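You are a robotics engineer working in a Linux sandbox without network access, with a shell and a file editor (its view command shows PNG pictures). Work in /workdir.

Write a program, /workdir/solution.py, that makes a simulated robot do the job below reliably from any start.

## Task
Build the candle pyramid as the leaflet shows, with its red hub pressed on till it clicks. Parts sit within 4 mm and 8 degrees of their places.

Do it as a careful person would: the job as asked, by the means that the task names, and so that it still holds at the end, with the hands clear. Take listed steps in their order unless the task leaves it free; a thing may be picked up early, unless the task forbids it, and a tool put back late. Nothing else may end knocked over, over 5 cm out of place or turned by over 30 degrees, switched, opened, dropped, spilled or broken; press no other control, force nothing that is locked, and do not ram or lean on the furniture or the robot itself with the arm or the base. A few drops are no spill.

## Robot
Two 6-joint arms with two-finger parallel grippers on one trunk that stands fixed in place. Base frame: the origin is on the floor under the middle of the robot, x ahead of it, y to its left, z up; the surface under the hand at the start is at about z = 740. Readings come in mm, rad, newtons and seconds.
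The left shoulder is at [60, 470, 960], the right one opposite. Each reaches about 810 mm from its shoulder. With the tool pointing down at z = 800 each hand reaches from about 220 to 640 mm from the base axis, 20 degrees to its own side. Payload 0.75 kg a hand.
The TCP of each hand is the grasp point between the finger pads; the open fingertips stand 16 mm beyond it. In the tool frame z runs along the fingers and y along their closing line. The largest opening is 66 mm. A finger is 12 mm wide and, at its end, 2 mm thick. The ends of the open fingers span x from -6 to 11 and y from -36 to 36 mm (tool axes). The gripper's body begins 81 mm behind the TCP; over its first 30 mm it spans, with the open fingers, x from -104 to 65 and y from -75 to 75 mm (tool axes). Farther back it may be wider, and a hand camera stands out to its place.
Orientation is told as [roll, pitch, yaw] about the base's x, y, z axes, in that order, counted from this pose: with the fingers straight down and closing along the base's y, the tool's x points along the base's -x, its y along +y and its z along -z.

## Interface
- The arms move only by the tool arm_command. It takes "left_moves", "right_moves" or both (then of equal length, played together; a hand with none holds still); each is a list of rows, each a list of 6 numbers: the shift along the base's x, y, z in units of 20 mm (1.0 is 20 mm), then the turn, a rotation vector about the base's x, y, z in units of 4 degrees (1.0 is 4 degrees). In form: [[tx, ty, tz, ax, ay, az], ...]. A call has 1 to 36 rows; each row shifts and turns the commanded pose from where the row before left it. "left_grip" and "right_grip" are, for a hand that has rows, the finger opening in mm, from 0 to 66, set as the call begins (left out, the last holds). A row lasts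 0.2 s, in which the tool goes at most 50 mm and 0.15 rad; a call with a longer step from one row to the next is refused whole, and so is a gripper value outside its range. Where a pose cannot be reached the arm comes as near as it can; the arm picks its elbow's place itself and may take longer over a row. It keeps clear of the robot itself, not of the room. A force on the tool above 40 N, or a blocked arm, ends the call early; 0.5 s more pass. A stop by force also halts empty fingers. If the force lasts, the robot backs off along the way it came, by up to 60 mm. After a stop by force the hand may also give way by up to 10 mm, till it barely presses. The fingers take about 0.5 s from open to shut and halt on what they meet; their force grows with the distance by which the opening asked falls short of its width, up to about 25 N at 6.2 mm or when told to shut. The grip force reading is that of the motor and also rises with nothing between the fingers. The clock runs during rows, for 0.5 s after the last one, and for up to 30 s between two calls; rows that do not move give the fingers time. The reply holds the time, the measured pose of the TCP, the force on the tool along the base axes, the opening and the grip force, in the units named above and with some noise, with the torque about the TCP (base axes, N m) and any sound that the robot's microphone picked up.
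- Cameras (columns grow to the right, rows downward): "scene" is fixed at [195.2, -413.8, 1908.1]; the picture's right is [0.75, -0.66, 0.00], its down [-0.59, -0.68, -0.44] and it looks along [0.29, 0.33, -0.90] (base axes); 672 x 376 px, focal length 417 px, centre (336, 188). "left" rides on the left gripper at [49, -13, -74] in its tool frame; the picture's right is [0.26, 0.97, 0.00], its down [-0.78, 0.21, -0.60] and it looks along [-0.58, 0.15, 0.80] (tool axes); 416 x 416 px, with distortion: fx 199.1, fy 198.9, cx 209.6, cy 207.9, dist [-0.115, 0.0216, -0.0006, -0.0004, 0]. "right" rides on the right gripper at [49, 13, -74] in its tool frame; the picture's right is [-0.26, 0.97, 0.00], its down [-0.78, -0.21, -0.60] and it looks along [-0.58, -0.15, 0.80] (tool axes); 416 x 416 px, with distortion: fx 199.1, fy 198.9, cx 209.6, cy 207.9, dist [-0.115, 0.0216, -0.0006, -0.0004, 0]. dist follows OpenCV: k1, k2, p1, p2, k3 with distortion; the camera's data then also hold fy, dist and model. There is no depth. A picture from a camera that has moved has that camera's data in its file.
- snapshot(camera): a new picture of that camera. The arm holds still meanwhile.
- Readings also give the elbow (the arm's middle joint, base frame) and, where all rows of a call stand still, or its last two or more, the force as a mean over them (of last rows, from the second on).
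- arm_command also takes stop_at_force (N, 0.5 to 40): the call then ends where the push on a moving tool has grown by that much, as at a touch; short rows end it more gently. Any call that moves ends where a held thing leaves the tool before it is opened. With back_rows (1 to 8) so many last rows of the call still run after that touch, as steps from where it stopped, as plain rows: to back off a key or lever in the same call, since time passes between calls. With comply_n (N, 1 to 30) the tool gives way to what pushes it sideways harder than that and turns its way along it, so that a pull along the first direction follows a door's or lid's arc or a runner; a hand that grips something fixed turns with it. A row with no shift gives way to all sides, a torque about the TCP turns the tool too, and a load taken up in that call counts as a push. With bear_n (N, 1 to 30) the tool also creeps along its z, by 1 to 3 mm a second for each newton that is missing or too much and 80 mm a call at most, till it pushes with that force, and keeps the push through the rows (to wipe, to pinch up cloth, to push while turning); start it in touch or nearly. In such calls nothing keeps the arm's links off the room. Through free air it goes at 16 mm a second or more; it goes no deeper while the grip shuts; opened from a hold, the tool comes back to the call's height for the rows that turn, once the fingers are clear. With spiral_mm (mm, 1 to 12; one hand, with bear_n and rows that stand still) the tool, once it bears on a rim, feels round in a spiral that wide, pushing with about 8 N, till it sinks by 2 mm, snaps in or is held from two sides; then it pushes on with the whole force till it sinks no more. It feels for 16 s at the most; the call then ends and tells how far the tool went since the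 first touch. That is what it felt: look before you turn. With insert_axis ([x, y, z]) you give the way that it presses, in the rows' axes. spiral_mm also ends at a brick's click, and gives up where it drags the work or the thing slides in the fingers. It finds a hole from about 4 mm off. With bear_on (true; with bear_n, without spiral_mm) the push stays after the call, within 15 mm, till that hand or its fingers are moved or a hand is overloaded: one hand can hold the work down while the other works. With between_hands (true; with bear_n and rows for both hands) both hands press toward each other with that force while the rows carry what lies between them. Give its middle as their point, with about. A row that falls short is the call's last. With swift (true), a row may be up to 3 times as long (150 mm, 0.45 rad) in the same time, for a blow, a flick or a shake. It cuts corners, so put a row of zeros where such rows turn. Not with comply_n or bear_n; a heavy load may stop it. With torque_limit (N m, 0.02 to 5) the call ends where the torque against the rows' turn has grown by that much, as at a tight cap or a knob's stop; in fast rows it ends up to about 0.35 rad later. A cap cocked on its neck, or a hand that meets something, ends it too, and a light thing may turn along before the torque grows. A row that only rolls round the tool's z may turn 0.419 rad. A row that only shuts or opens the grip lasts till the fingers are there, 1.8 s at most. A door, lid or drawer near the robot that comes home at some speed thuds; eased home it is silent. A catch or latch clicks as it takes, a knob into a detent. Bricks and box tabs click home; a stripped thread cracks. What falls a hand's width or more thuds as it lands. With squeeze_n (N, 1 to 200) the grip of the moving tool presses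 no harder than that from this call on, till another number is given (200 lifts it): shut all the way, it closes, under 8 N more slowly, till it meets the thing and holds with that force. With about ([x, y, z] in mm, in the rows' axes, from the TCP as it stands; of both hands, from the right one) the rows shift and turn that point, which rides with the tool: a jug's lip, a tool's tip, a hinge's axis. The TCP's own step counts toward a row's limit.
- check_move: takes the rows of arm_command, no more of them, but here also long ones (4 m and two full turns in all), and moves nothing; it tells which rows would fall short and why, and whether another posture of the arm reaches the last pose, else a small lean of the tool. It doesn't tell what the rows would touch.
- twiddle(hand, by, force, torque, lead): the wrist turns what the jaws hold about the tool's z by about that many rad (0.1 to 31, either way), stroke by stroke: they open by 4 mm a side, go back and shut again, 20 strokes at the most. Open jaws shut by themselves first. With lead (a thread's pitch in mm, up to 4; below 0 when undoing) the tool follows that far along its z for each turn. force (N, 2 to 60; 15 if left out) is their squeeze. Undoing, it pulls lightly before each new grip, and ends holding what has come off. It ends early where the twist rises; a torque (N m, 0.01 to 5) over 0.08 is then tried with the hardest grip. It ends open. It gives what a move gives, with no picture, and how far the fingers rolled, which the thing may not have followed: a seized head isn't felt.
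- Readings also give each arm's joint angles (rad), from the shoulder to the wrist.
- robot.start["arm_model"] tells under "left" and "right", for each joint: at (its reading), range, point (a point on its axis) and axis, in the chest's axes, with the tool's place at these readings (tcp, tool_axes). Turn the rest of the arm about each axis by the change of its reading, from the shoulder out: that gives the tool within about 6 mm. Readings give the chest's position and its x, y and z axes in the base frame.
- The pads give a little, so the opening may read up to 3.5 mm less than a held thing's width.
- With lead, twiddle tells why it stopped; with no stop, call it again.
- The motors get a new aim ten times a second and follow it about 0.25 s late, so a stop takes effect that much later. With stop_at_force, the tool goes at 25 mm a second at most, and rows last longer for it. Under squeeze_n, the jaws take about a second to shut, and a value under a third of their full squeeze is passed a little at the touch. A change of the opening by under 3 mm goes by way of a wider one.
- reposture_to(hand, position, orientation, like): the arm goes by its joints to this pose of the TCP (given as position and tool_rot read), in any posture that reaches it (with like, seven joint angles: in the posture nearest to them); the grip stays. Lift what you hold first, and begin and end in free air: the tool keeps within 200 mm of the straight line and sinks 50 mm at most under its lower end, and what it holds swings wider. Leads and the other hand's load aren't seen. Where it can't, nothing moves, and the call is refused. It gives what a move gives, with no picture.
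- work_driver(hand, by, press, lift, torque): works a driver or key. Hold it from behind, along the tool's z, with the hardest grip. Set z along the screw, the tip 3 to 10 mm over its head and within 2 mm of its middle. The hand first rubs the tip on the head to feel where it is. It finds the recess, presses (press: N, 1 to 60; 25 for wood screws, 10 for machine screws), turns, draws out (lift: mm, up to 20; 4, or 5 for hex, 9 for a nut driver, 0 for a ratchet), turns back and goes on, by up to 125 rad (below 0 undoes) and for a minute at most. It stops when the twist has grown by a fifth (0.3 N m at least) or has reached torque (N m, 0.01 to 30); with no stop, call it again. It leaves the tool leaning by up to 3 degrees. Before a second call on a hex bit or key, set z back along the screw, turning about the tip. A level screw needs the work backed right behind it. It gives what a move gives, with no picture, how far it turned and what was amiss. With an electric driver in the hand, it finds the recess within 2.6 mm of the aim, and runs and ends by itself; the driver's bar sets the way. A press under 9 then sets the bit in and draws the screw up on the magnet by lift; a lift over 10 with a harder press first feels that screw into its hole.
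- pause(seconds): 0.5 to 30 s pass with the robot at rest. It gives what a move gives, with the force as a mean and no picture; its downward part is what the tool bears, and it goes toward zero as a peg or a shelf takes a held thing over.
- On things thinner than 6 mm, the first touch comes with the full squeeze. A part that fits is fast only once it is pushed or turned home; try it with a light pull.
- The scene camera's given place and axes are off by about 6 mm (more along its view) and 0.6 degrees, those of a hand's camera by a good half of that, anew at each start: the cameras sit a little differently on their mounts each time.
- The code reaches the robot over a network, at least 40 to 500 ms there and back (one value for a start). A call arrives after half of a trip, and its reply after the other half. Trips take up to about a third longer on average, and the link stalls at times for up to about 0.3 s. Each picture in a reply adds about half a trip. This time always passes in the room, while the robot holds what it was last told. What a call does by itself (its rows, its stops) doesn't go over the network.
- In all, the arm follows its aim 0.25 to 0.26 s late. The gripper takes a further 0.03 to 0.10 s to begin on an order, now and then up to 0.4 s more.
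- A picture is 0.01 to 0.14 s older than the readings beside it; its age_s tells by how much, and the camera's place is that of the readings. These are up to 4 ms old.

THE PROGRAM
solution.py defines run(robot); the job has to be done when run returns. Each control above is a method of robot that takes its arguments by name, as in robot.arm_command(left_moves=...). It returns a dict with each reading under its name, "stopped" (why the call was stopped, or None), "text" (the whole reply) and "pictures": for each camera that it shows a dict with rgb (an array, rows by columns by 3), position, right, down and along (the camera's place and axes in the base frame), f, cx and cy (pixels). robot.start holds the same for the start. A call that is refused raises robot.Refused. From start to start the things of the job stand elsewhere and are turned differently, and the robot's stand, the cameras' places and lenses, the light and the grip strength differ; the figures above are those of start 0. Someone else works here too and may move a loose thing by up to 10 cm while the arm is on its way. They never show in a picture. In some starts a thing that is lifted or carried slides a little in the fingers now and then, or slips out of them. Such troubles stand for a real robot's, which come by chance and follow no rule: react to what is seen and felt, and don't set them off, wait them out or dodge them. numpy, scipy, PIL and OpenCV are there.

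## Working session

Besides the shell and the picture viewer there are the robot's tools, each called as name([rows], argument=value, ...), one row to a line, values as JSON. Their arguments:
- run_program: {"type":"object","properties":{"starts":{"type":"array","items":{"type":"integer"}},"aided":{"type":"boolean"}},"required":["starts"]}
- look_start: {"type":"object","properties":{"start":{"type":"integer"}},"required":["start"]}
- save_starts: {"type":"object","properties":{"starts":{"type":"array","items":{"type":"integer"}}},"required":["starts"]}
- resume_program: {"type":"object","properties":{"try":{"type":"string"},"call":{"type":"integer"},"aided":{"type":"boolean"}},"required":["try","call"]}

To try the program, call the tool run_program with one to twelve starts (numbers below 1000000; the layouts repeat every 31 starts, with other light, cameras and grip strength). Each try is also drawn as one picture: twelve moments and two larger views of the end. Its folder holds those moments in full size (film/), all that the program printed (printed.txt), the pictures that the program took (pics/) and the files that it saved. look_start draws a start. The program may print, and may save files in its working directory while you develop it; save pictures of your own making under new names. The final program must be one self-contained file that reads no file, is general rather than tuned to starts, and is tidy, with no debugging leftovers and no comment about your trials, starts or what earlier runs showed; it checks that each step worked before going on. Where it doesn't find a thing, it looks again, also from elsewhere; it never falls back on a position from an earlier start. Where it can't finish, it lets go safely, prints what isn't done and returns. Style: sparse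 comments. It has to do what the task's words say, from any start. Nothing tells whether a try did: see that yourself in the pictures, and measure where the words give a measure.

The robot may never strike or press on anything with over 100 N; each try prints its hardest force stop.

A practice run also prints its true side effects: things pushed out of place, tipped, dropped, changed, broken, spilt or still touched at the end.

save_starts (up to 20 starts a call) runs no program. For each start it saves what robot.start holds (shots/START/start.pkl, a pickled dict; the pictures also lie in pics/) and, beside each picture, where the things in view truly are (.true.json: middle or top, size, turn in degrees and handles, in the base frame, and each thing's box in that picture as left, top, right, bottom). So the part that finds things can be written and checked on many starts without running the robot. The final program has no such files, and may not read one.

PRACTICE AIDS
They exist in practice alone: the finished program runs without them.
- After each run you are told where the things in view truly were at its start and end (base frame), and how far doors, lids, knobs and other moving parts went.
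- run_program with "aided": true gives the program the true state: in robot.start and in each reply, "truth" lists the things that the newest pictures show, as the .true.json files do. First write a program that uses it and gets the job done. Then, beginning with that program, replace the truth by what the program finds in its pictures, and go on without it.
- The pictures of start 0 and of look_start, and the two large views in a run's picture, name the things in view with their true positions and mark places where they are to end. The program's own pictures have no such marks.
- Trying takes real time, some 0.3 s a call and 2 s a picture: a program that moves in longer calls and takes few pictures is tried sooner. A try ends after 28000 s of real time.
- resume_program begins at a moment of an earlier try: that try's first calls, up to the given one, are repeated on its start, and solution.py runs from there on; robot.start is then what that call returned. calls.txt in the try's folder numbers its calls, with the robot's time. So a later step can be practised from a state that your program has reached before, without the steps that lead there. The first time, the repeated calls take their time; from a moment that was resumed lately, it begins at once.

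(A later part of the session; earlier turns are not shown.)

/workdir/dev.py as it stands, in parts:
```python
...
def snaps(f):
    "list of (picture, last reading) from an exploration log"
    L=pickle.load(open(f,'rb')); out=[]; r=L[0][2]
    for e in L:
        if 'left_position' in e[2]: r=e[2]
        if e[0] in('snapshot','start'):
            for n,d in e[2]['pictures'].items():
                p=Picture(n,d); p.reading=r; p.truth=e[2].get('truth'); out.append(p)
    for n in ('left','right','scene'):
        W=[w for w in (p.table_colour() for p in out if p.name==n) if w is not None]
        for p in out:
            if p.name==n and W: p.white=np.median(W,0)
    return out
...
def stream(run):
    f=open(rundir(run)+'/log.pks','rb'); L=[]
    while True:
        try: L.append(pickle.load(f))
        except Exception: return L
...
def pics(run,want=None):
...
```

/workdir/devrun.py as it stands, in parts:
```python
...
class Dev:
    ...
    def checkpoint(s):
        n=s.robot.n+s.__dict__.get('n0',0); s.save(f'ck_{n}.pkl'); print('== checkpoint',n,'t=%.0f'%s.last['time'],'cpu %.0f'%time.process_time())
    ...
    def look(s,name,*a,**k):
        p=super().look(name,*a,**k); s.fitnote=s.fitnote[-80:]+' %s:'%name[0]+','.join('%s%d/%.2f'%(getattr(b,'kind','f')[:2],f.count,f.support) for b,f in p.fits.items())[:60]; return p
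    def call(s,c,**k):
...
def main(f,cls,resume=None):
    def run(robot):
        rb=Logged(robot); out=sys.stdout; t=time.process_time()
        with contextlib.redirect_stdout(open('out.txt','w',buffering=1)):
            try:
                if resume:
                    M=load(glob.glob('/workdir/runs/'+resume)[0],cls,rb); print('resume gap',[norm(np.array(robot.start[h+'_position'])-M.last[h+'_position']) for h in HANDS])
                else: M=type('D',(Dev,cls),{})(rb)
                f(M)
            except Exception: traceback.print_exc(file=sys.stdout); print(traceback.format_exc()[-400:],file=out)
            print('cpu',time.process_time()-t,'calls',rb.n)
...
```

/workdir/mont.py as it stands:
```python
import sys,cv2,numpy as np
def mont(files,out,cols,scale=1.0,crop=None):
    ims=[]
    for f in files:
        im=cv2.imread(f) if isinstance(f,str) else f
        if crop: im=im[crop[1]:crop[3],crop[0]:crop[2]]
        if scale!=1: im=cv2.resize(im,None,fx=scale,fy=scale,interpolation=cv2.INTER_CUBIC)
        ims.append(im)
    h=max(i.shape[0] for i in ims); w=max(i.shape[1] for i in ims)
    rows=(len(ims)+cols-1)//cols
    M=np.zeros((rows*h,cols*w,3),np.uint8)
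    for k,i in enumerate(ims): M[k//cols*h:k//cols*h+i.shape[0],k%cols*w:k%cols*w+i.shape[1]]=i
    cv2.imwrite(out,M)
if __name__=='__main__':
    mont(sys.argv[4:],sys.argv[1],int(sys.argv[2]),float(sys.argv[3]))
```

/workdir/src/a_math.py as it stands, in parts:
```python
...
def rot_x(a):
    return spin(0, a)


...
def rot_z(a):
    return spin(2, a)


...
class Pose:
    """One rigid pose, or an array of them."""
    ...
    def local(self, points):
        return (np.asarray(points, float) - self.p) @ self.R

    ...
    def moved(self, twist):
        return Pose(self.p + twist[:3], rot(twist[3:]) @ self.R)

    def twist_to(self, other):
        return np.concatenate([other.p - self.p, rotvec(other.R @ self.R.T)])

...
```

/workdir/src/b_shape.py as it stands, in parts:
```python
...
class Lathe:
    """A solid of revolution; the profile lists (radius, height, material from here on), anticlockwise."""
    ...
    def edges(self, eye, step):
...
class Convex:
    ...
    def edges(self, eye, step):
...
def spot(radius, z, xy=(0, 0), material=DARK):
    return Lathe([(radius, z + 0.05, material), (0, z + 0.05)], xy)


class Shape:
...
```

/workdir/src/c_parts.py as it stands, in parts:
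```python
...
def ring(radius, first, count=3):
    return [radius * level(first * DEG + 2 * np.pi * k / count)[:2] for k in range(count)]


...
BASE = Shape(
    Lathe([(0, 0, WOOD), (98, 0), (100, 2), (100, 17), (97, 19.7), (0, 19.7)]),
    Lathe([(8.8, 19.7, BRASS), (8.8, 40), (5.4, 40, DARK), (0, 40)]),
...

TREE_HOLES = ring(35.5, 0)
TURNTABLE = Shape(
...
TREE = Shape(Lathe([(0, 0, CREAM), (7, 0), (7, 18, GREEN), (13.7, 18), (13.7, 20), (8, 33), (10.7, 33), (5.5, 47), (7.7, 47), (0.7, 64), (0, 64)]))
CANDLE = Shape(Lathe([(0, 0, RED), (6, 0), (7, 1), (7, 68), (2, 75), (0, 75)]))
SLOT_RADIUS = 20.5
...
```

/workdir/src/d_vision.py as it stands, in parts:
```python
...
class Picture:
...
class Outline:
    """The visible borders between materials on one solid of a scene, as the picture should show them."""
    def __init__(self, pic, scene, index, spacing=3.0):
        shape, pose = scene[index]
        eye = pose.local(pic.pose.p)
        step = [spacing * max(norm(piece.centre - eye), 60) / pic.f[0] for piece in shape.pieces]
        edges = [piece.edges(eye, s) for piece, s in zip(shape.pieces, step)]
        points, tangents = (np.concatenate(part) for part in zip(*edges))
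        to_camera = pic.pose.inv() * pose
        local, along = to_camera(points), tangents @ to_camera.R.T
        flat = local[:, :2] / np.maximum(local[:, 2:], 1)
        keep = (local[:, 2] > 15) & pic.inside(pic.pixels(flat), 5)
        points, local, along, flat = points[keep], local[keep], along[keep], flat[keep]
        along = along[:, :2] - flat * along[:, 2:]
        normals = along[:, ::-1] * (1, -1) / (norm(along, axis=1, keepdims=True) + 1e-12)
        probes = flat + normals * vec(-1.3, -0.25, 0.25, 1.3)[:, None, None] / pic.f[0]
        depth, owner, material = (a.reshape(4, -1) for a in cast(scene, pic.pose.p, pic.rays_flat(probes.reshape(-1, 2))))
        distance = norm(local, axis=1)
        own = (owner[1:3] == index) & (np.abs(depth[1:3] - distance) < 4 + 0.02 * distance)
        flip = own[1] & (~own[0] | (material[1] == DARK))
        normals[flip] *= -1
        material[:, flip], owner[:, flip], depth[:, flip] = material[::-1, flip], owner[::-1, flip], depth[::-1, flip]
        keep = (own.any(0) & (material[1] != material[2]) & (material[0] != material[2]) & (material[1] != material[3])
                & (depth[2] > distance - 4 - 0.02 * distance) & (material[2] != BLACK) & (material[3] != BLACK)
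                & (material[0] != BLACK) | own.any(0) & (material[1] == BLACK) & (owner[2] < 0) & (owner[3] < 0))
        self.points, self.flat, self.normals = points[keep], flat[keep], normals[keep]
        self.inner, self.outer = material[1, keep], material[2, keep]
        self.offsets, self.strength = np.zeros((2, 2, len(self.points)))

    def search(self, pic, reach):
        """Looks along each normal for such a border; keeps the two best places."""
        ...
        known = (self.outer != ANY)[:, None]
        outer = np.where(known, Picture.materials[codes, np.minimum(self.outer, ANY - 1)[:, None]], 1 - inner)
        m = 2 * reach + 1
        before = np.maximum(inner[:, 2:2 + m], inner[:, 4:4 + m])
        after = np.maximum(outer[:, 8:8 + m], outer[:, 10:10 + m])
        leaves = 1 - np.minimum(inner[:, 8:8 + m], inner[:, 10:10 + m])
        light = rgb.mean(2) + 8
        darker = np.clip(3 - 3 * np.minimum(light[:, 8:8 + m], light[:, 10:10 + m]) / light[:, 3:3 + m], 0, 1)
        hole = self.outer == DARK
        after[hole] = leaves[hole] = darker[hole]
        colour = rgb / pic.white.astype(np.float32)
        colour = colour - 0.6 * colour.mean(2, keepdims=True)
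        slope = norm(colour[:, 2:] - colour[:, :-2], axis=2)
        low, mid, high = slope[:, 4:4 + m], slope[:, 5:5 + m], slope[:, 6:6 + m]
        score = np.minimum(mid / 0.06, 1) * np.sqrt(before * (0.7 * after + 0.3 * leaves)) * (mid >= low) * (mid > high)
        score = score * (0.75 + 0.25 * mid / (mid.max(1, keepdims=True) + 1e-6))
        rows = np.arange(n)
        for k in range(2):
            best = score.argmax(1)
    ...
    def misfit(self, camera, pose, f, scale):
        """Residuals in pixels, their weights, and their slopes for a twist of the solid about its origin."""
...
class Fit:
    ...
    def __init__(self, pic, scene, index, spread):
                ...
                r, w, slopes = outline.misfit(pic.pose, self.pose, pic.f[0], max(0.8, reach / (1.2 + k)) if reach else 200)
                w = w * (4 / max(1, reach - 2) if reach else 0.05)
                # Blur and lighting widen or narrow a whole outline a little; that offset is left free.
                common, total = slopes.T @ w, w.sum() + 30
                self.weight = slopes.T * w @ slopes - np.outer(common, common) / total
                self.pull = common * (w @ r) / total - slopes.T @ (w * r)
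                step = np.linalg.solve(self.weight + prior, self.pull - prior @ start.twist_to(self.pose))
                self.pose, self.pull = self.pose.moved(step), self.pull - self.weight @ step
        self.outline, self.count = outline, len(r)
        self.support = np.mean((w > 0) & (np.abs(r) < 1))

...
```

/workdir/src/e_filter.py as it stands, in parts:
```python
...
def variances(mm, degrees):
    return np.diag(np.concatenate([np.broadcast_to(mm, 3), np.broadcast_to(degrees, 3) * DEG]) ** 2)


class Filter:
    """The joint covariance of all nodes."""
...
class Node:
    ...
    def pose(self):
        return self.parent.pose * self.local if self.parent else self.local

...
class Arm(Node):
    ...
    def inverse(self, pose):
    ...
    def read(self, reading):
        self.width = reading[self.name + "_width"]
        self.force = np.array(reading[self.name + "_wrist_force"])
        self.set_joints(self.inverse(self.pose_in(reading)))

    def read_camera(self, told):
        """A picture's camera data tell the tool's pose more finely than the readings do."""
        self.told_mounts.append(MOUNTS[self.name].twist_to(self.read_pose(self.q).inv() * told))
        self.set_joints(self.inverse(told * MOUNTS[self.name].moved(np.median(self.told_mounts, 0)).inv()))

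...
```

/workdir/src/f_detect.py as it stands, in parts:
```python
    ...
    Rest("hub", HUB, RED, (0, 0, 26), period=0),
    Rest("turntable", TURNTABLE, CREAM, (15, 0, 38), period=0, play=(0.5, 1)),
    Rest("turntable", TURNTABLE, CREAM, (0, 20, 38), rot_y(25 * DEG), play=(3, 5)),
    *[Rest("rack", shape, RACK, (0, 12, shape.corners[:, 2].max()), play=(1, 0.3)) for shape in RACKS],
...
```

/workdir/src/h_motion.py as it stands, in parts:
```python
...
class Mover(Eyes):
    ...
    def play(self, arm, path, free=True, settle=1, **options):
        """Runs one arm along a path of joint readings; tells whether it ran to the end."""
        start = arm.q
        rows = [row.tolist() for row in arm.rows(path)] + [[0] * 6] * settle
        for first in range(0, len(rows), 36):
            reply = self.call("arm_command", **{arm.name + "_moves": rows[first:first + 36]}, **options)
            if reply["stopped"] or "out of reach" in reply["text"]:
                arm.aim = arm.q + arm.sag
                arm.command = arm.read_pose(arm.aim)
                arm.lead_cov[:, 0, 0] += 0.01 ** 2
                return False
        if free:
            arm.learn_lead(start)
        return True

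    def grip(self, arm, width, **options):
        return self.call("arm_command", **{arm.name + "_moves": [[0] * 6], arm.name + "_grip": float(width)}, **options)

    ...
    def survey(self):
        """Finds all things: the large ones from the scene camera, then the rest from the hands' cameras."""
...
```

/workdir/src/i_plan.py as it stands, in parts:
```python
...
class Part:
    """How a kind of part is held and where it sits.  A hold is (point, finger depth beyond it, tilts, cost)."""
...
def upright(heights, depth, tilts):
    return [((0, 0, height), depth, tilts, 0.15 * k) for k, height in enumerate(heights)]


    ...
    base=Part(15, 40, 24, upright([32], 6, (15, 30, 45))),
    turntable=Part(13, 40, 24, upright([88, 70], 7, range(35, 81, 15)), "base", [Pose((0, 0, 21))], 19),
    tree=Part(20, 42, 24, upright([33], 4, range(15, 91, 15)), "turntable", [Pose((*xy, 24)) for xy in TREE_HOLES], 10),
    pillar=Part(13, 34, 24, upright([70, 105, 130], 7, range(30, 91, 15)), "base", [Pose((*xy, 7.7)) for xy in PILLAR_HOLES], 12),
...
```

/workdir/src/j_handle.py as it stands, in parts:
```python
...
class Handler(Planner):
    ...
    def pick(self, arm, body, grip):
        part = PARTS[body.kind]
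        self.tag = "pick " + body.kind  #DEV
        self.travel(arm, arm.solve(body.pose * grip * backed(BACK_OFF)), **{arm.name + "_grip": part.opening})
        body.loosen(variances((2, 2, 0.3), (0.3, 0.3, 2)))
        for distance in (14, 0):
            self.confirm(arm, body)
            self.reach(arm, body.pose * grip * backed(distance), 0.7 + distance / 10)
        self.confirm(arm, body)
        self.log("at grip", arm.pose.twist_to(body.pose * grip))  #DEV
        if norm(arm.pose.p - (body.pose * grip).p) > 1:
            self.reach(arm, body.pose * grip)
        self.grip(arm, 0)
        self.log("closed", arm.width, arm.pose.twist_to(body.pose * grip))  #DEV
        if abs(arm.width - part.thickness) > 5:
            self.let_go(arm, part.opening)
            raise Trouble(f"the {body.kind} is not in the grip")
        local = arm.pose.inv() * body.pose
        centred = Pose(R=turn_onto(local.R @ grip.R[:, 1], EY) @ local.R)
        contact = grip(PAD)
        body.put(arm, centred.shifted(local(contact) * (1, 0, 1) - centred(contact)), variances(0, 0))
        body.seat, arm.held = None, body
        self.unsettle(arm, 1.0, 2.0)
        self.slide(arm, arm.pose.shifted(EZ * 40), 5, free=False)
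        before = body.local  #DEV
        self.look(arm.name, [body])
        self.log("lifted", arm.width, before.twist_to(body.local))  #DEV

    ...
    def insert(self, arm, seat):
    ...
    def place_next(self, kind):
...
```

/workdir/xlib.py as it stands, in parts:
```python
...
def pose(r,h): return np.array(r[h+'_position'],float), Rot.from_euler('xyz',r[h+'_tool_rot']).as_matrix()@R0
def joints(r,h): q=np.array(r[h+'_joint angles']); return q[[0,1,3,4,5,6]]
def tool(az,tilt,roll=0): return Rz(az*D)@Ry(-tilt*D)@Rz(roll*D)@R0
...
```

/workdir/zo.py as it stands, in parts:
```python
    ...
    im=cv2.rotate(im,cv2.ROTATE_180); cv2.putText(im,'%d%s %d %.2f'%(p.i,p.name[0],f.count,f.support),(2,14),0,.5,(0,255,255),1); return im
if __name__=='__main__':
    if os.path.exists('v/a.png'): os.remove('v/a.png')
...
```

View /workdir/v/a.png

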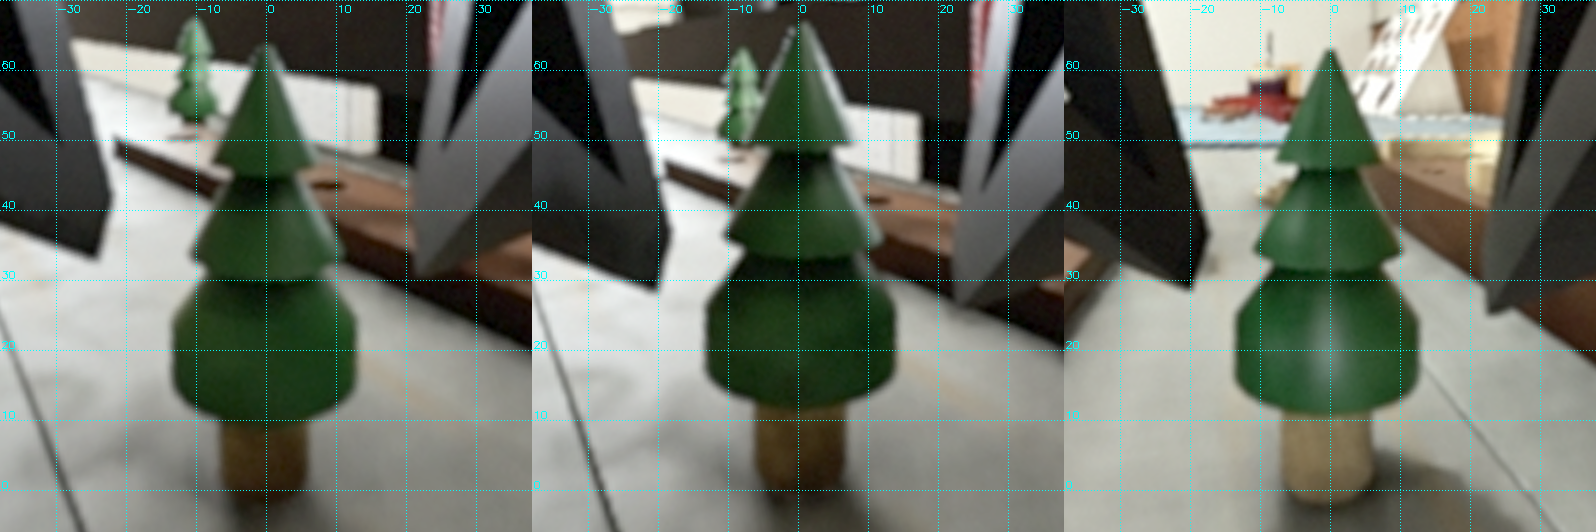

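```bash
cd /workdir; python - <<'E'
p='src/d_vision.py'; s=open(p).read()
a=s.index("        keep = (own.any(0) & (material[1] != material[2])"); b=s.index("        self.points, self.flat, self.normals = points[keep]")
s=s[:a]+'''        plain = (material[2] == material[3]) & (material[0] != material[2]) & ((material[0] == material[1]) | (owner[0] != index))
        in_front = (depth[2] > distance - 4 - 0.02 * distance) & (material[2] != BLACK) & (material[0] != BLACK)
        keep = own.any(0) & np.where(material[1] == BLACK, (owner[2] < 0) & (owner[3] < 0), (material[1] != material[2]) & plain & in_front)
'''+s[b:]
s=s.replace('''        hole = self.outer == DARK
''','''        hole = self.outer == DARK
        self.unlit = (light[:, reach + 2:reach + 11].max(1) < 0.36 * pic.white.mean()) & (self.inner != BLACK)
''')
s=s.replace('''        self.outline, self.count = outline, len(r)
        self.support = np.mean((w > 0) & (np.abs(r) < 1))''','''        borne_out = (w > 0) & (np.abs(r) < 1)
        self.outline, self.count = outline, int((borne_out | ~outline.unlit).sum())
        self.support = borne_out.sum() / max(self.count, 0.6 * len(r))''')
open(p,'w').write(s)
E
cat > pf.py <<'E'
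"parametric shape fit from logged pictures: pf.py kind far 'glob'..."
from dev import *
from scipy.spatial import cKDTree
def m_tree(d): return Shape(Lathe([(0,0,CREAM),(d['t']-1,0),(d['t'],1),(d['t'],d['z0'],GREEN),(14,d['z0']),(14,d['z1']),(d['a'],d['z2']),(d['b'],d['z2']),(d['c'],d['z3']),(d['e'],d['z3']),(.6,64),(0,64)]))
def m_turntable(d): return Shape(
    Lathe([(0,0,BRASS),(3,0),(4,1),(4,d['d0']),(0,d['d0'])]),
    Lathe([(0,d['d0'],CREAM),(52-d['ch'],d['d0']),(52,d['d0']+d['ch']),(52,d['r0'],RED),(52,d['r1'],CREAM),(52,d['d1']-d['ch']),(52-d['ch'],d['d1']),(0,d['d1'])]),
    Lathe([(0,d['d1'],CREAM),(d['s'],d['d1']),(d['s'],d['n0']),(d['nr'],d['n1']),(d['br'],d['bz']),(d['tr'],d['tz']),(0,d['tz'])]),
    Lathe([(0,d['tz'],BRASS),(d['sh'],d['tz']),(d['sh'],d['sz']),(d['tip'],d['sz']),(d['tip'],205),(1,208),(0,208)]),
    *[spot(d['hr'],d['d1'],xy) for xy in ring(d['R'],0)])
def m_base(d):
    h=d['h']
    return Shape(Lathe([(0,0,WOOD),(100-d['c0'],0),(100,d['c0']),(100,h-d['ch']),(100-d['cr'],h),(0,h)]),
        Lathe([(d['br'],h,BRASS),(d['br'],40),(d['bh'],40,DARK),(0,40)]),
        *[spot(d['hr'],h,xy) for xy in ring(d['P'],90)],
        *[Lathe([(d['d0'],h,BRASS),(d['dr'],h+d['dh']),(d['cu'],h+d['dh']),(d['cu'],d['ct']),(d['ci'],d['ct'],DARK),(0,d['ct'])],xy) for xy in ring(d['R'],30)])
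def m_pillar(d): return Shape(Lathe([(0,0,CREAM),(d['p0'],0),(d['pr'],d['pz']),(d['pr'],d['z0']),(8,d['z0']),(8,d['a']),(d['nr'],d['nz']),(d['r1'],d['c']),(d['r2'],d['b0'],RED),(d['r2'],d['b1'],CREAM),(d['r1'],d['C']),(d['nr'],d['NZ']),(8,d['A']),(8,d['z1']),(d['PR'],d['z1']),(d['PR'],d['PZ']),(d['P0'],174),(0,174)]))
def m_yoke(d): return Shape(Lathe([(0,0,GREEN),(d['c'],0),(d['c'],10),(d['ch'],10,DARK),(0,10)]),
        *[Lathe([(0,0,GREEN),(d['e'],0),(d['e'],10),(d['eh'],10,DARK),(0,10)],xy) for xy in ring(72,90)],
        *[box((d['c']-3,65),(-d['w'],d['w']),(d['z0'],d['z1']),GREEN,Pose(R=rot_z((90+120*k)*DEG))) for k in range(3)])
def m_candle(d): return Shape(Lathe([(0,0,RED),(d['r0'],0),(7,d['z0']),(7,d['z1']),(d['r1'],d['z2']),(0,d['z2'])]))
def m_hub(d): return Shape(Lathe([(0,0,RED),(d['r']-d['c0'],0),(d['r'],d['c0']),(d['r'],d['h']-d['c1']),(d['r']-d['c1'],d['h']),(0,d['h'])]),
            *[box((d['R']-d['l'],d['R']+d['l']),(-d['w'],d['w']),(d['h']-.1,d['h']+.05),DARK,Pose(R=rot_z(k*np.pi/3))) for k in range(6)])
def m_vane(d): return Shape(box((d['x0'],40),(-d['w'],d['w']),(0,d['h']),CREAM),box((-d['pl'],d['pl']),(-d['pw'],d['pw']),(-d['pz'],0),CREAM),
    Convex(Pose((0,0,d['zc']),rot_x(d['roll']*3*DEG))([(x,sd*y,z) for x,y in ((d['xa'],d['ya']),(d['xb'],d['yb']),(d['xc'],d['yc']),(d['x0']+116,d['yd'])) for sd in (-1,1) for z in (-d['t'],d['t'])]),CREAM))
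MODELS=dict(tree=[m_tree,dict(t=6.3,z0=16,z1=24,a=7.5,z2=34,b=11,c=4.5,z3=48,e=8)],
  turntable=[m_turntable,dict(d0=24,ch=1,r0=27.5,r1=34.5,d1=38,s=7,n0=102,nr=5.8,n1=105,br=7.3,bz=114,tr=5.5,tz=124,sh=4,sz=196,tip=2.5,hr=6.8,R=34.3)],
  base=[m_base,dict(h=19.7,c0=2,ch=2.7,cr=3,br=8.8,bh=5.4,hr=4.1,P=72,d0=14,dr=16,dh=2.3,cu=9.5,ct=36,ci=7.4,R=80)],
  pillar=[m_pillar,dict(p0=2,pr=3.8,pz=3,z0=12,a=26,nr=6.5,nz=29,r1=7.5,c=36,r2=7.5,b0=81,b1=92,C=138,NZ=145,A=148,z1=162,PR=3.8,PZ=171,P0=2)],
  yoke=[m_yoke,dict(c=15,ch=6.7,e=10,eh=5.5,w=6.1,z0=.5,z1=9.5)],
  candle=[m_candle,dict(r0=6,z0=1,z1=68,r1=2,z2=75)],
  hub=[m_hub,dict(r=30,c0=.5,c1=.5,h=26,R=20.5,l=4.5,w=3)],
  vane=[m_vane,dict(x0=-6,w=4,h=8,pl=4.2,pw=2.7,pz=17,zc=4,roll=35/3,xa=36,ya=5,xb=104,yb=22,xc=108.5,yc=20.5,yd=17,t=1.3)])
def shape_slopes(p,o,pose,J,shapes):
    eye=pose.local(p.pose.p); g=J[:,:3]@pose.R
    def near(sh):
        E=[pc.edges(eye,0.7) for pc in sh.pieces]; X,T=(np.concatenate(a) for a in zip(*E)); T=T/norm(T,axis=1,keepdims=True)
        k=cKDTree(X).query(o.points,4)[1]; d=X[k]-o.points[:,None]; d-=T[k]*(d*T[k]).sum(2,keepdims=True)
        cost=norm(d,axis=2)+3*np.abs((T[k]*g[:,None]).sum(2))/norm(g,axis=1)[:,None]
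        d=d[np.arange(len(d)),cost.argmin(1)]; return (d*g).sum(1)*(norm(d,axis=1)<0.45)
    return np.stack([near(sh)/0.15 for sh in shapes],1)
def gather(kind,far,globs,most=40):
    V=[]
    for run in (r[5:] for g in globs for r in sorted(glob.glob('runs/'+g))):
        def want(i,r): return r['name']!='scene' and any(isinstance(k,int) and r['bodies'][k][0]==kind and f[0]>40 and f[1]>.35 and norm(f[3][0]-r['pose'][0])<far for k,f in r['fits'].items())
        for p in pics(run,want):
            fix=lambda s,x:(s,x*Pose((0,0,-4)) if run[:3]<'016' and s is TURNTABLE else x)
            for k,f in p.r['fits'].items():
                if isinstance(k,int) and p.bodies[k][0]==kind and f[0]>40 and f[1]>.35 and norm(f[3][0]-p.pose.p)<far:
                    b=p.bodies[k]; V.append([p,fix(b[1],b[2])[1],fix(b[1],b[2])[1],[fix(s,x) for s,x in p.solids if x is not b[2]]])
    return [V[i] for i in np.random.default_rng(0).permutation(len(V))[:most]]
def solve(kind,V,fixed=(),its=(3.5,3,2,2,1.5),sig=(2,1.0)):
    f,d=MODELS[kind]; free=[a for a in d if a not in fixed]; n=len(free); d0=dict(d); P0=np.linalg.inv(variances(*sig))
    for reach in its:
        sh=f(d); PS=[f({**d,a:d[a]+.15}) for a in free]; H=np.eye(n)/1.5**2; g=H@np.array([d[a]-d0[a] for a in free]); back=[]; R=[]
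        for v in V:
            p,x,x0,rest=v; o=Outline(p,[(sh,x)]+rest,0)
            if len(o.points)<10: continue
            o.search(p,reach); r,w,J=o.misfit(p.pose,x,p.f[0],reach/2.5); R+=list((w>0)&(np.abs(r)<1)); w=w*2
            A=np.hstack([J,shape_slopes(p,o,x,J,PS)]); aw=A.T@w; den=w.sum()+30
            M=A.T*w@A-np.outer(aw,aw)/den; b=A.T@(w*r)-aw*(w@r)/den; M[:6,:6]+=P0; b[:6]+=P0@x0.twist_to(x)
            K=np.linalg.inv(M[:6,:6]); H+=M[6:,6:]-M[6:,:6]@K@M[:6,6:]; g+=b[6:]-M[6:,:6]@K@b[:6]; back.append((v,K,M[:6,6:],b[:6]))
        C=np.linalg.inv(H); dx=np.clip(-C@g,-1.5,1.5)
        for v,K,M,b in back: v[1]=v[1].moved(-K@(b+M@dx))
        for a,e in zip(free,dx): d[a]=float(d[a]+e)
    print(kind,len(V),'views support %.2f'%np.mean(R),' '.join('%s=%.1f(%.2f)'%(a,d[a],s) for a,s in zip(free,np.sqrt(np.diag(C)))))
if __name__=='__main__':
    kind,*fixed=sys.argv[1].split(','); solve(kind,gather(kind,float(sys.argv[2]),sys.argv[3:]),fixed)
E
(python pf.py tree 200 '014*' '013*' & python pf.py turntable 300 '014*' '013*'; wait); (python pf.py base 300 '014*' '013*' & python pf.py pillar 300 '014*' '013*'; wait)
```

```text
tree 3 views support 0.84 t=6.9(0.19) z0=16.1(0.34) z1=23.3(0.31) a=6.3(0.36) z2=33.9(0.29) b=11.2(0.11) c=4.0(0.24) z3=46.9(0.30) e=8.2(0.14)
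turntable 35 views support 0.72 d0=24.1(0.16) ch=0.4(0.06) r0=26.9(0.17) r1=33.7(0.15) d1=37.1(0.10) s=7.0(0.03) n0=101.3(0.52) nr=6.0(0.08) n1=104.0(0.49) br=7.3(0.08) bz=116.3(0.38) tr=4.7(0.12) tz=124.4(0.15) sh=3.7(0.02) sz=196.3(0.24) tip=2.3(0.07) hr=7.2(0.02) R=34.0(0.02)
pillar 18 views support 0.92 p0=1.6(1.42) pr=3.4(1.42) pz=2.6(1.42) z0=11.7(0.59) a=25.4(1.40) nr=8.2(0.11) nz=29.2(1.23) r1=7.5(0.06) c=35.8(1.23) r2=8.1(0.05) b0=81.0(0.39) b1=92.5(0.37) C=137.1(1.22) NZ=144.2(1.10) A=147.3(1.38) z1=161.9(0.27) PR=4.0(0.09) PZ=171.0(0.47) P0=2.5(0.24)
base 28 views support 0.75 h=20.5(0.28) c0=4.1(0.56) ch=4.9(0.13) cr=3.4(0.10) br=8.8(0.15) bh=5.4(0.20) hr=3.6(0.07) P=70.6(0.09) d0=14.6(0.25) dr=16.2(0.06) dh=2.2(0.16) cu=9.2(0.10) ct=37.0(0.29) ci=7.2(0.06) R=79.4(0.08)
```

```bash
cd /workdir; python - <<'E'
p='src/c_parts.py'; s=open(p).read()
a=s.index("TREE_HOLES = "); b=s.index("CANDLE = Shape")
s=s[:a]+'''TREE_HOLES = ring(34, 0)
TURNTABLE = Shape(
    Lathe([(0, 0, BRASS), (3, 0), (3.8, 1), (3.8, 24), (0, 24)]),
    Lathe([(0, 24, CREAM), (52, 24), (52, 27, RED), (52, 33.7, CREAM), (52, 37), (0, 37)]),
    Lathe([(0, 37, CREAM), (7, 37), (7, 101.5), (6, 104), (7.3, 116), (4.7, 124.4), (0, 124.4)]),
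    Lathe([(0, 124.4, BRASS), (3.7, 124.4), (3.7, 196), (2.3, 196), (2.3, 205), (1, 208), (0, 208)]),
    *[spot(7.2, 37, xy) for xy in TREE_HOLES])
TREE = Shape(Lathe([(0, 0, CREAM), (5.8, 0), (6.8, 1), (6.8, 16, GREEN), (14, 16), (14, 23.6), (6.5, 34), (11, 34), (4, 47.5), (8, 47.5),
                    (0.6, 64), (0, 64)]))
'''+s[b:]
s=s.replace("Lathe([(0, 0, WOOD), (98, 0), (100, 2), (100, 17), (97, 19.7), (0, 19.7)])","Lathe([(0, 0, WOOD), (97, 0), (100, 3), (100, 16), (96.7, 20), (0, 20)])").replace("19.7","20")
s=s.replace("(14, 20, BRASS), (16, 22), (9.5, 22), (9.5, 36), (7.4, 36, DARK), (0, 36)","(14.5, 20, BRASS), (16, 22.2), (9.3, 22.2), (9.3, 36.5), (7.3, 36.5, DARK), (0, 36.5)")
open(p,'w').write(s)
p='src/i_plan.py'; s=open(p).read()
s=s.replace('[Pose((0, 0, 21))], 19)','[Pose((0, 0, 20))], 20)').replace('tree=Part(20, 42, 24, upright([33], 4, range(15, 91, 15)), "turntable", [Pose((*xy, 24))','tree=Part(27, 46, 24, upright([22], 5, range(15, 91, 15)), "turntable", [Pose((*xy, 27))').replace('7.7))','8))').replace('169.7','170')
open(p,'w').write(s)
p='src/j_handle.py'; s=open(p).read()
s=s.replace('''        self.grip(arm, 0)
''','''        self.grip(arm, 0, squeeze_n=6)
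        self.grip(arm, 0, squeeze_n=200)
''')
open(p,'w').write(s)
p='devrun.py'; s=open(p).read()
s=s.replace("print(traceback.format_exc()[-400:],file=out)","print(traceback.format_exc()[-100:],file=out)")
s=s.replace("s.fitnote=s.fitnote[-80:]+","s.fitnote=s.fitnote[-40:]+")
open(p,'w').write(s)
E
sed -i 's/38), period/37), period/; s/(0, 20, 38)/(0, 20, 37)/' src/f_detect.py
cat > solution.py <<'E'
import sys; sys.path.insert(0,'/workdir')
from devrun import *
def job(M):
    M.survey(); print('unsure',[b.kind for b in M.bodies if not b.sure]); M.checkpoint()
    for kind in ['turntable']+['tree']*3+['pillar']*3+['yoke']+['candle']*3+['hub']:
        M.place_next(kind)
run=main(job,Handler)
E
cat > o.sh <<'E'
#!/bin/bash
# o.sh run [from-pattern]
sed -n "/${2:-^unsure}/,\$p" runs/$1/out.txt | grep -v '^  \|^Trace' | sed 's/np\.[a-z0-9]*//g' | cut -c1-${3:-200}
E
chmod +x o.sh
```

```text
(no output)
```

run_program(starts=[0,2])

```text
start 0: the program ran to its end; ended at 152 s after 73 calls; force stops 0; side effects: none; picture: runs/016_start0/film.png
truly, at the start (base frame, mm): pyramid base middle [484.0, 4.0, 760.0], turned -85.0 degrees; turntable middle [579.0, -512.0, 835.0], turned 41.0 degrees; little fir tree middle [380.0, 163.0, 772.0], turned -178.0 degrees; pyramid candle middle [323.0, 427.0, 782.0], turned -94.0 degrees; little fir tree middle [345.0, 297.0, 772.0], turned -118.0 degrees; pyramid candle middle [320.0, 382.0, 782.0], turned -94.0 degrees; little fir tree middle [291.0, 75.0, 772.0], turned 111.0 degrees; pyramid candle middle [316.0, 337.0, 782.0], turned -94.0 degrees; turned pillar middle [504.0, -216.0, 841.0], turned -76.0 degrees; turned pillar middle [514.0, -260.0, 841.0], turned -76.0 degrees; turned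 pillar middle [525.0, -303.0, 841.0], turned -76.0 degrees; three-armed yoke middle [366.0, -220.0, 745.0], turned -88.0 degrees; pyramid vane middle [579.0, 436.0, 747.0], turned -12.0 degrees; pyramid vane middle [508.0, 365.0, 765.0], turned 0.0 degrees; pyramid vane middle [404.0, 346.0, 747.0], turned 79.0 degrees; pyramid vane middle [508.0, 265.0, 765.0], turned 0.0 degrees
truly, at the end (base frame, mm): pyramid base middle [484.0, 4.0, 760.0], turned -85.0 degrees; turntable middle [484.0, 4.0, 864.0], turned 111.0 degrees; little fir tree middle [380.0, 163.0, 772.0], turned -178.0 degrees; pyramid candle middle [323.0, 427.0, 782.0], turned -94.0 degrees; little fir tree middle [345.0, 297.0, 772.0], turned -118.0 degrees; pyramid candle middle [320.0, 382.0, 782.0], turned -94.0 degrees; little fir tree middle [291.0, 75.0, 772.0], turned 111.0 degrees; pyramid candle middle [316.0, 337.0, 782.0], turned -94.0 degrees; turned pillar middle [504.0, -216.0, 841.0], turned -76.0 degrees; turned pillar middle [514.0, -260.0, 841.0], turned -76.0 degrees; turned pillar middle [525.0, -303.0, 841.0], turned -76.0 degrees; three-armed yoke middle [366.0, -220.0, 745.0], turned -88.0 degrees; pyramid vane middle [579.0, 436.0, 747.0], turned -12.0 degrees; pyramid vane middle [508.0, 365.0, 765.0], turned 0.0 degrees; pyramid vane middle [404.0, 346.0, 747.0], turned 79.0 degrees; pyramid vane middle [508.0, 265.0, 765.0], turned 0.0 degrees
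dir/src/h_motion.py", line 165, in travel
    raise Trouble("no free way")
dev.Trouble: no free way

start 2: the program ran to its end; ended at 157 s after 59 calls; force stops 0; side effects: py rotor is still touched; picture: runs/016_start2/film.png
truly, at the start (base frame, mm): pyramid base middle [409.0, -51.0, 760.0], turned 177.0 degrees; turntable middle [607.0, -449.0, 835.0], turned 32.0 degrees; little fir tree middle [332.0, 262.0, 772.0], turned 38.0 degrees; pyramid candle middle [239.0, 307.0, 782.0], turned -85.0 degrees; little fir tree middle [240.0, 22.0, 772.0], turned 70.0 degrees; pyramid candle middle [244.0, 262.0, 782.0], turned -85.0 degrees; little fir tree middle [238.0, 432.0, 772.0], turned -64.0 degrees; pyramid candle middle [248.0, 217.0, 782.0], turned -85.0 degrees; turned pillar middle [488.0, -278.0, 841.0], turned -88.0 degrees; turned pillar middle [489.0, -323.0, 841.0], turned -88.0 degrees; turned pillar middle [490.0, -368.0, 841.0], turned -88.0 degrees; three-armed yoke middle [335.0, -269.0, 745.0], turned -175.0 degrees; pyramid vane middle [523.0, 428.0, 747.0], turned 93.0 degrees; pyramid vane middle [346.0, 437.0, 747.0], turned 94.0 degrees; pyramid vane middle [483.0, 259.0, 765.0], turned -3.0 degrees; pyramid vane middle [481.0, 209.0, 765.0], turned -3.0 degrees
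truly, at the end (base frame, mm): pyramid base middle [409.0, -51.0, 760.0], turned 177.0 degrees; turntable middle [410.0, -50.0, 882.0], turned 42.0 degrees; little fir tree middle [332.0, 262.0, 772.0], turned 38.0 degrees; pyramid candle middle [239.0, 307.0, 782.0], turned -85.0 degrees; little fir tree middle [240.0, 22.0, 772.0], turned 70.0 degrees; pyramid candle middle [244.0, 262.0, 782.0], turned -85.0 degrees; little fir tree middle [238.0, 432.0, 772.0], turned -64.0 degrees; pyramid candle middle [248.0, 217.0, 782.0], turned -85.0 degrees; turned pillar middle [488.0, -278.0, 841.0], turned -88.0 degrees; turned pillar middle [489.0, -323.0, 841.0], turned -88.0 degrees; turned pillar middle [490.0, -368.0, 841.0], turned -88.0 degrees; three-armed yoke middle [335.0, -269.0, 745.0], turned -175.0 degrees; pyramid vane middle [523.0, 428.0, 747.0], turned 93.0 degrees; pyramid vane middle [346.0, 437.0, 747.0], turned 94.0 degrees; pyramid vane middle [483.0, 259.0, 765.0], turned -3.0 degrees; pyramid vane middle [481.0, 209.0, 765.0], turned -3.0 degrees
andle.py", line 87, in insert
    raise Trouble("it does not go in")
dev.Trouble: it does not go in
```

```bash
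cd /workdir; ./o.sh 016_start0 | grep -v 'moved\|at grip'
```

```text
unsure []
== checkpoint 26 t=86 cpu 21
28 turntable [((0.01), 'right', (0))]
41 closed 13.0 [-0.45 -0.37 -0.86 -0.11  0.01 -0.33]
43 lifted 13.0 [-0.03  0.21 -0.47 -0.11 -0.15  0.18]
== checkpoint 43 t=113 cpu 22
47 over [-3.71 -6.13 30.15] tilt [-0.49  0.81] yaw 105.2 sig [0.33 0.34 0.35] w 13.0 F [-3.5 -6.  -0.9] 0.80 r:tu343/0.75 r:tu346/0.78,ba64/0.81 l:tu207/0.72,ba178/0.74 
52 over [-1.69  1.11 30.14] tilt [0.12 0.06] yaw 105.4 sig [0.27 0.28 0.29] w 13.0 F [-7.7 -9.9 -0.7]  r:tu346/0.78,ba61/0.89 l:tu204/0.73,ba189/0.74 
57 over [ 1.16 -2.16 21.21] tilt [-0.41  0.57] yaw 105.4 sig [0.25 0.25 0.26] w 13.0 F [ -8.7 -11.1  -0.2]  r:tu350/0.79,ba77/0.83 l:tu200/0.70,ba175/0.73 
61 pushed [-0.48  1.2  17.4 ] tilt [ 0.35 -0.17] yaw 105.1 sig [0.38 0.38 0.38] w 13.0 F [-1.1 -1.6  2. ]  
63 seen [-1.19  0.81 17.3 ] tilt [ 0.2  -0.07] yaw 105.3 sig [0.29 0.29 0.27] w 13.0 F [-1.1 -1.6  2. ]  r:tu349/0.79,ba82/0.85 l:tu199/0.73,ba170/0.74 
64 pushed [-1.29  1.77  0.06] tilt [ 0.23 -0.31] yaw 105.2 sig [0.41 0.41 0.38] w 13.0 F [0.7 1.6 2.9]  
66 seen [-0.64 -0.92 -0.07] tilt [-0.55  1.24] yaw 105.6 sig [0.27 0.27 0.25] w 13.0 F [0.7 1.6 2.9]  r:tu352/0.79,ba164/0.75 l:tu188/0.72,ba170/0.70 
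71 sits [-0.19 -0.48 -0.21] 0.45
== checkpoint 71 t=141 cpu 25
73 tree [((0.27), 'left', (4)), ((0.01), 'left', (4)), ((0.01), 'right', (4))]
dev.Trouble: no free way
cpu 26.564754976 calls 73
```

```bash
cd /workdir; cat > jl.py <<'E'
"joint leads per call"
from dev import *
def leads(run,h):
    L=[e for e in stream(run) if e[0]!='pic']; A=Arm(Filter(),h,L[0][2]); C=A.command; out=[]; q=A.q
    for i,(n,k,r) in enumerate(L):
        if n=='arm_command':
            for row in k.get(h+'_moves',[]): C=C.moved(np.array(row)*np.repeat([20,4*DEG],3))
        if h+'_position' in r:
            A.read(r)
            if n=='arm_command' and h+'_moves' in k: out.append([i,len(k[h+'_moves']),A.inverse(C),A.q,np.array(r[h+'_joint angles'])])
        elif n=='snapshot' and h in r['pictures']:
            A.read_camera(Picture(h,dict(r['pictures'][h],rgb=np.zeros((416,416,3)))).told); out.append([i,0,A.inverse(C),A.q,None])
    return out
if __name__=='__main__':
    O=leads(sys.argv[1],sys.argv[2]); np.set_printoptions(formatter={'float':lambda x:'%6.1f'%x})
    for a,b in zip(O,O[1:]):
        if int(sys.argv[3])<=b[0]<=int(sys.argv[4]): print(b[0],b[1],'daim',1e3*(b[2]-a[2]),'dq',1e3*(b[3]-a[3]),'lead',1e3*(b[2]-b[3]))
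    print(b[3])
E
python jl.py 016_start0 right 44 66; ./o.sh 016_start2 | tail -12; python - <<'E'
import sys; sys.path.insert(0,'/workdir')
from dev import *
print(stream('016_start0')[3][2]['text'])
E
```

```text
44 17 daim [1018.8  294.5 -469.3 -419.1   20.0   -9.1] dq [1023.2  274.8 -474.0 -405.2   27.5  -17.8] lead [  -3.2   -1.3  -25.4   -9.2   -5.8   12.2]
46 0 daim [   0.0    0.0    0.0    0.0    0.0    0.0] dq [   0.3    4.8   -8.5    2.7    4.2   -1.3] lead [  -3.5   -6.1  -16.9  -11.8  -10.0   13.4]
48 3 daim [ -14.4  -26.3   33.3  -12.6  -34.6   10.6] dq [ -13.4   -3.5   26.5  -13.3  -34.9    7.1] lead [  -4.5  -28.9  -10.1  -11.2   -9.7   16.9]
49 2 daim [   4.3   -3.2   -0.0   -1.5   -1.0    3.4] dq [   0.0   -4.8   10.3   -5.3   -9.2    9.4] lead [  -0.2  -27.4  -20.4   -7.4   -1.5   10.9]
50 2 daim [   1.8   27.4  -17.9    4.2    6.6   -8.9] dq [   0.4    1.2  -16.7    8.4    9.7  -10.6] lead [   1.2   -1.2  -21.7  -11.7   -4.6   12.7]
51 0 daim [   0.0    0.0    0.0    0.0    0.0    0.0] dq [   0.5    1.6   -3.2    2.8    2.9   -2.3] lead [   0.7   -2.8  -18.5  -14.5   -7.4   15.0]
53 3 daim [  -0.0    3.5   25.2   -9.5  -18.1   14.2] dq [  -0.2   -0.4   21.1  -15.6  -20.1   20.8] lead [   0.9    1.1  -14.4   -8.4   -5.5    8.4]
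54 2 daim [   0.0    1.6   -0.0    3.3    0.0   -4.8] dq [   0.0   -0.0    1.6    2.6   -1.0   -2.9] lead [   0.9    2.6  -16.0   -7.7   -4.4    6.5]
55 2 daim [   0.0    1.4   -8.7   -0.0    2.3   -1.9] dq [  -0.0    4.0   -1.7    7.0    8.9   -9.6] lead [   0.9    0.0  -23.0  -14.6  -11.0   14.2]
56 0 daim [   0.0    0.0    0.0    0.0    0.0    0.0] dq [   0.4    0.6   -2.3    2.0    1.9   -1.6] lead [   0.5   -0.6  -20.7  -16.7  -12.9   15.8]
58 2 daim [   0.0  -29.8   11.4   -5.9   -8.7    6.8] dq [  -1.0   -0.7    3.3   -6.2  -13.6    0.9] lead [   1.4  -29.7  -12.6  -16.4   -8.0   21.7]
59 2 daim [  -0.0   -2.2    1.3   -2.2    3.0    5.7] dq [   0.9   -3.4    2.0   -4.9   -0.5    4.6] lead [   0.5  -28.5  -13.3  -13.6   -4.5   22.9]
60 2 daim [   0.0   -0.0    0.0    3.9    1.6    2.2] dq [  -0.7   -1.1    5.3    2.8   -0.5    7.0] lead [   1.2  -27.4  -18.7  -12.5   -2.3   18.0]
61 4 daim [   1.0   40.0    3.0  -13.3  -16.7   13.4] dq [  -0.3    8.8    2.2  -11.5  -14.7   15.4] lead [   2.6    3.7  -17.9  -14.3   -4.4   16.1]
62 0 daim [   0.0    0.0    0.0    0.0    0.0    0.0] dq [   0.8    2.0   -4.0    2.3    3.0   -1.6] lead [   1.8    1.8  -13.8  -16.6   -7.4   17.7]
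64 10 daim [   0.0   26.0   19.0  -23.4  -40.2   34.7] dq [   0.5   25.0   15.6  -26.4  -37.5   32.7] lead [   1.3    2.8  -10.4  -13.7  -10.1   19.7]
65 0 daim [   0.0    0.0    0.0    0.0    0.0    0.0] dq [   0.4    1.2   -2.6    3.1    1.5   -2.5] lead [   0.8    1.6   -7.9  -16.8  -11.6   22.2]
[  -0.3   -0.4    1.9   -0.0    1.4    0.0]
39 lifted 12.8 [-0.15 -0.7  -0.21  0.32 -0.4  -0.27]
== checkpoint 39 t=115 cpu 20
43 over [-3.4  -3.64 33.9 ] tilt [-0.25  0.33] yaw 135.4 sig [0.43 0.47 0.55] w 12.8 F [-1.1 -2.2  0.4] 0.70 r:tu332/0.72 r:tu329/0.79,ba76/0.93 l:tu168/0.42,ba207/0.52 
46 moved [ 2.51  0.57 27.08] tilt [-0.24 -0.  ] yaw 135.1 sig [0.5  0.54 0.6 ] w 12.8 F [-0.3 -2.3 -3.9]  
48 over [ 2.66  0.73 27.23] tilt [-0.17  0.11] yaw 135.2 sig [0.33 0.39 0.41] w 12.8 F [-0.3 -2.3 -3.9]  r:tu327/0.80,ba84/0.93 l:tu172/0.42,ba210/0.51 
51 moved [ 0.29 -0.29 19.98] tilt [0.01 0.05] yaw 135.3 sig [0.45 0.49 0.5 ] w 12.8 F [ 6.1 12.6 -2.7]  
53 over [ 0.58 -0.3  19.92] tilt [0.01 0.24] yaw 135.3 sig [0.3  0.36 0.37] w 12.8 F [ 6.1 12.6 -2.7]  r:tu326/0.81,ba95/0.87 l:tu169/0.42,ba188/0.59 
56 moved [ 1.17 -1.2  21.26] tilt [-0.24  0.25] yaw 135.2 sig [0.36 0.41 0.42] w 12.8 F [ 3.   1.6 -4.8]  
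57 pushed [-1.02  2.57 19.76] tilt [ 0.21 -0.74] yaw 135.1 sig [0.41 0.45 0.45] w 12.8 F [-0.2  0.   2.1]  
59 seen [-0.72  2.71 19.58] tilt [ 0.25 -0.61] yaw 135.0 sig [0.38 0.41 0.38] w 12.8 F [-0.2  0.   2.1]  r:tu329/0.81,ba98/0.83 l:tu174/0.48,ba189/0.59 
dev.Trouble: it does not go in
cpu 30.603975937999998 calls 59
time: 4.5
left_position: [329.2, 559.2, 1084.6]
left_tool_rot: [-0.002, -0.211, 0.32]
left_wrist_force: [6.4, 1.1, 3.7]
left_mean force: [5.75, 0.69, 3.9]
left_wrist_torque: [0.01, 0.12, 0.07]
left_width: 65.9
left_gripper_force: 0.0
left_joint angles: [-0.321, -0.386, 0.0, 1.89, 0.002, 1.426, -0.003]
left_elbow: [7.1, 451.6, 1259.2]
right_position: [343.3, -76.7, 972.4]
right_tool_rot: [-0.018, 0.012, 0.005]
right_wrist_force: [1.2, 0.2, 1.2]
right_mean force: [0.54, 0.52, 0.4]
right_wrist_torque: [-0.02, 0.06, 0.04]
right_width: 66.0
right_gripper_force: 0.2
right_joint angles: [0.946, 0.476, 0.0, 1.185, 0.0, 1.503, 0.939]
right_elbow: [171.6, -316.4, 1200.1]
left joints allow a turn about the tool's z of: [2.967, -2.967]
chest position: [0.0, -0.0, 960.2]
chest axes: [[1.0, 0.0, 0.0], [0.0, 1.0, 0.0], [0.0, 0.0, 1.0]]
```

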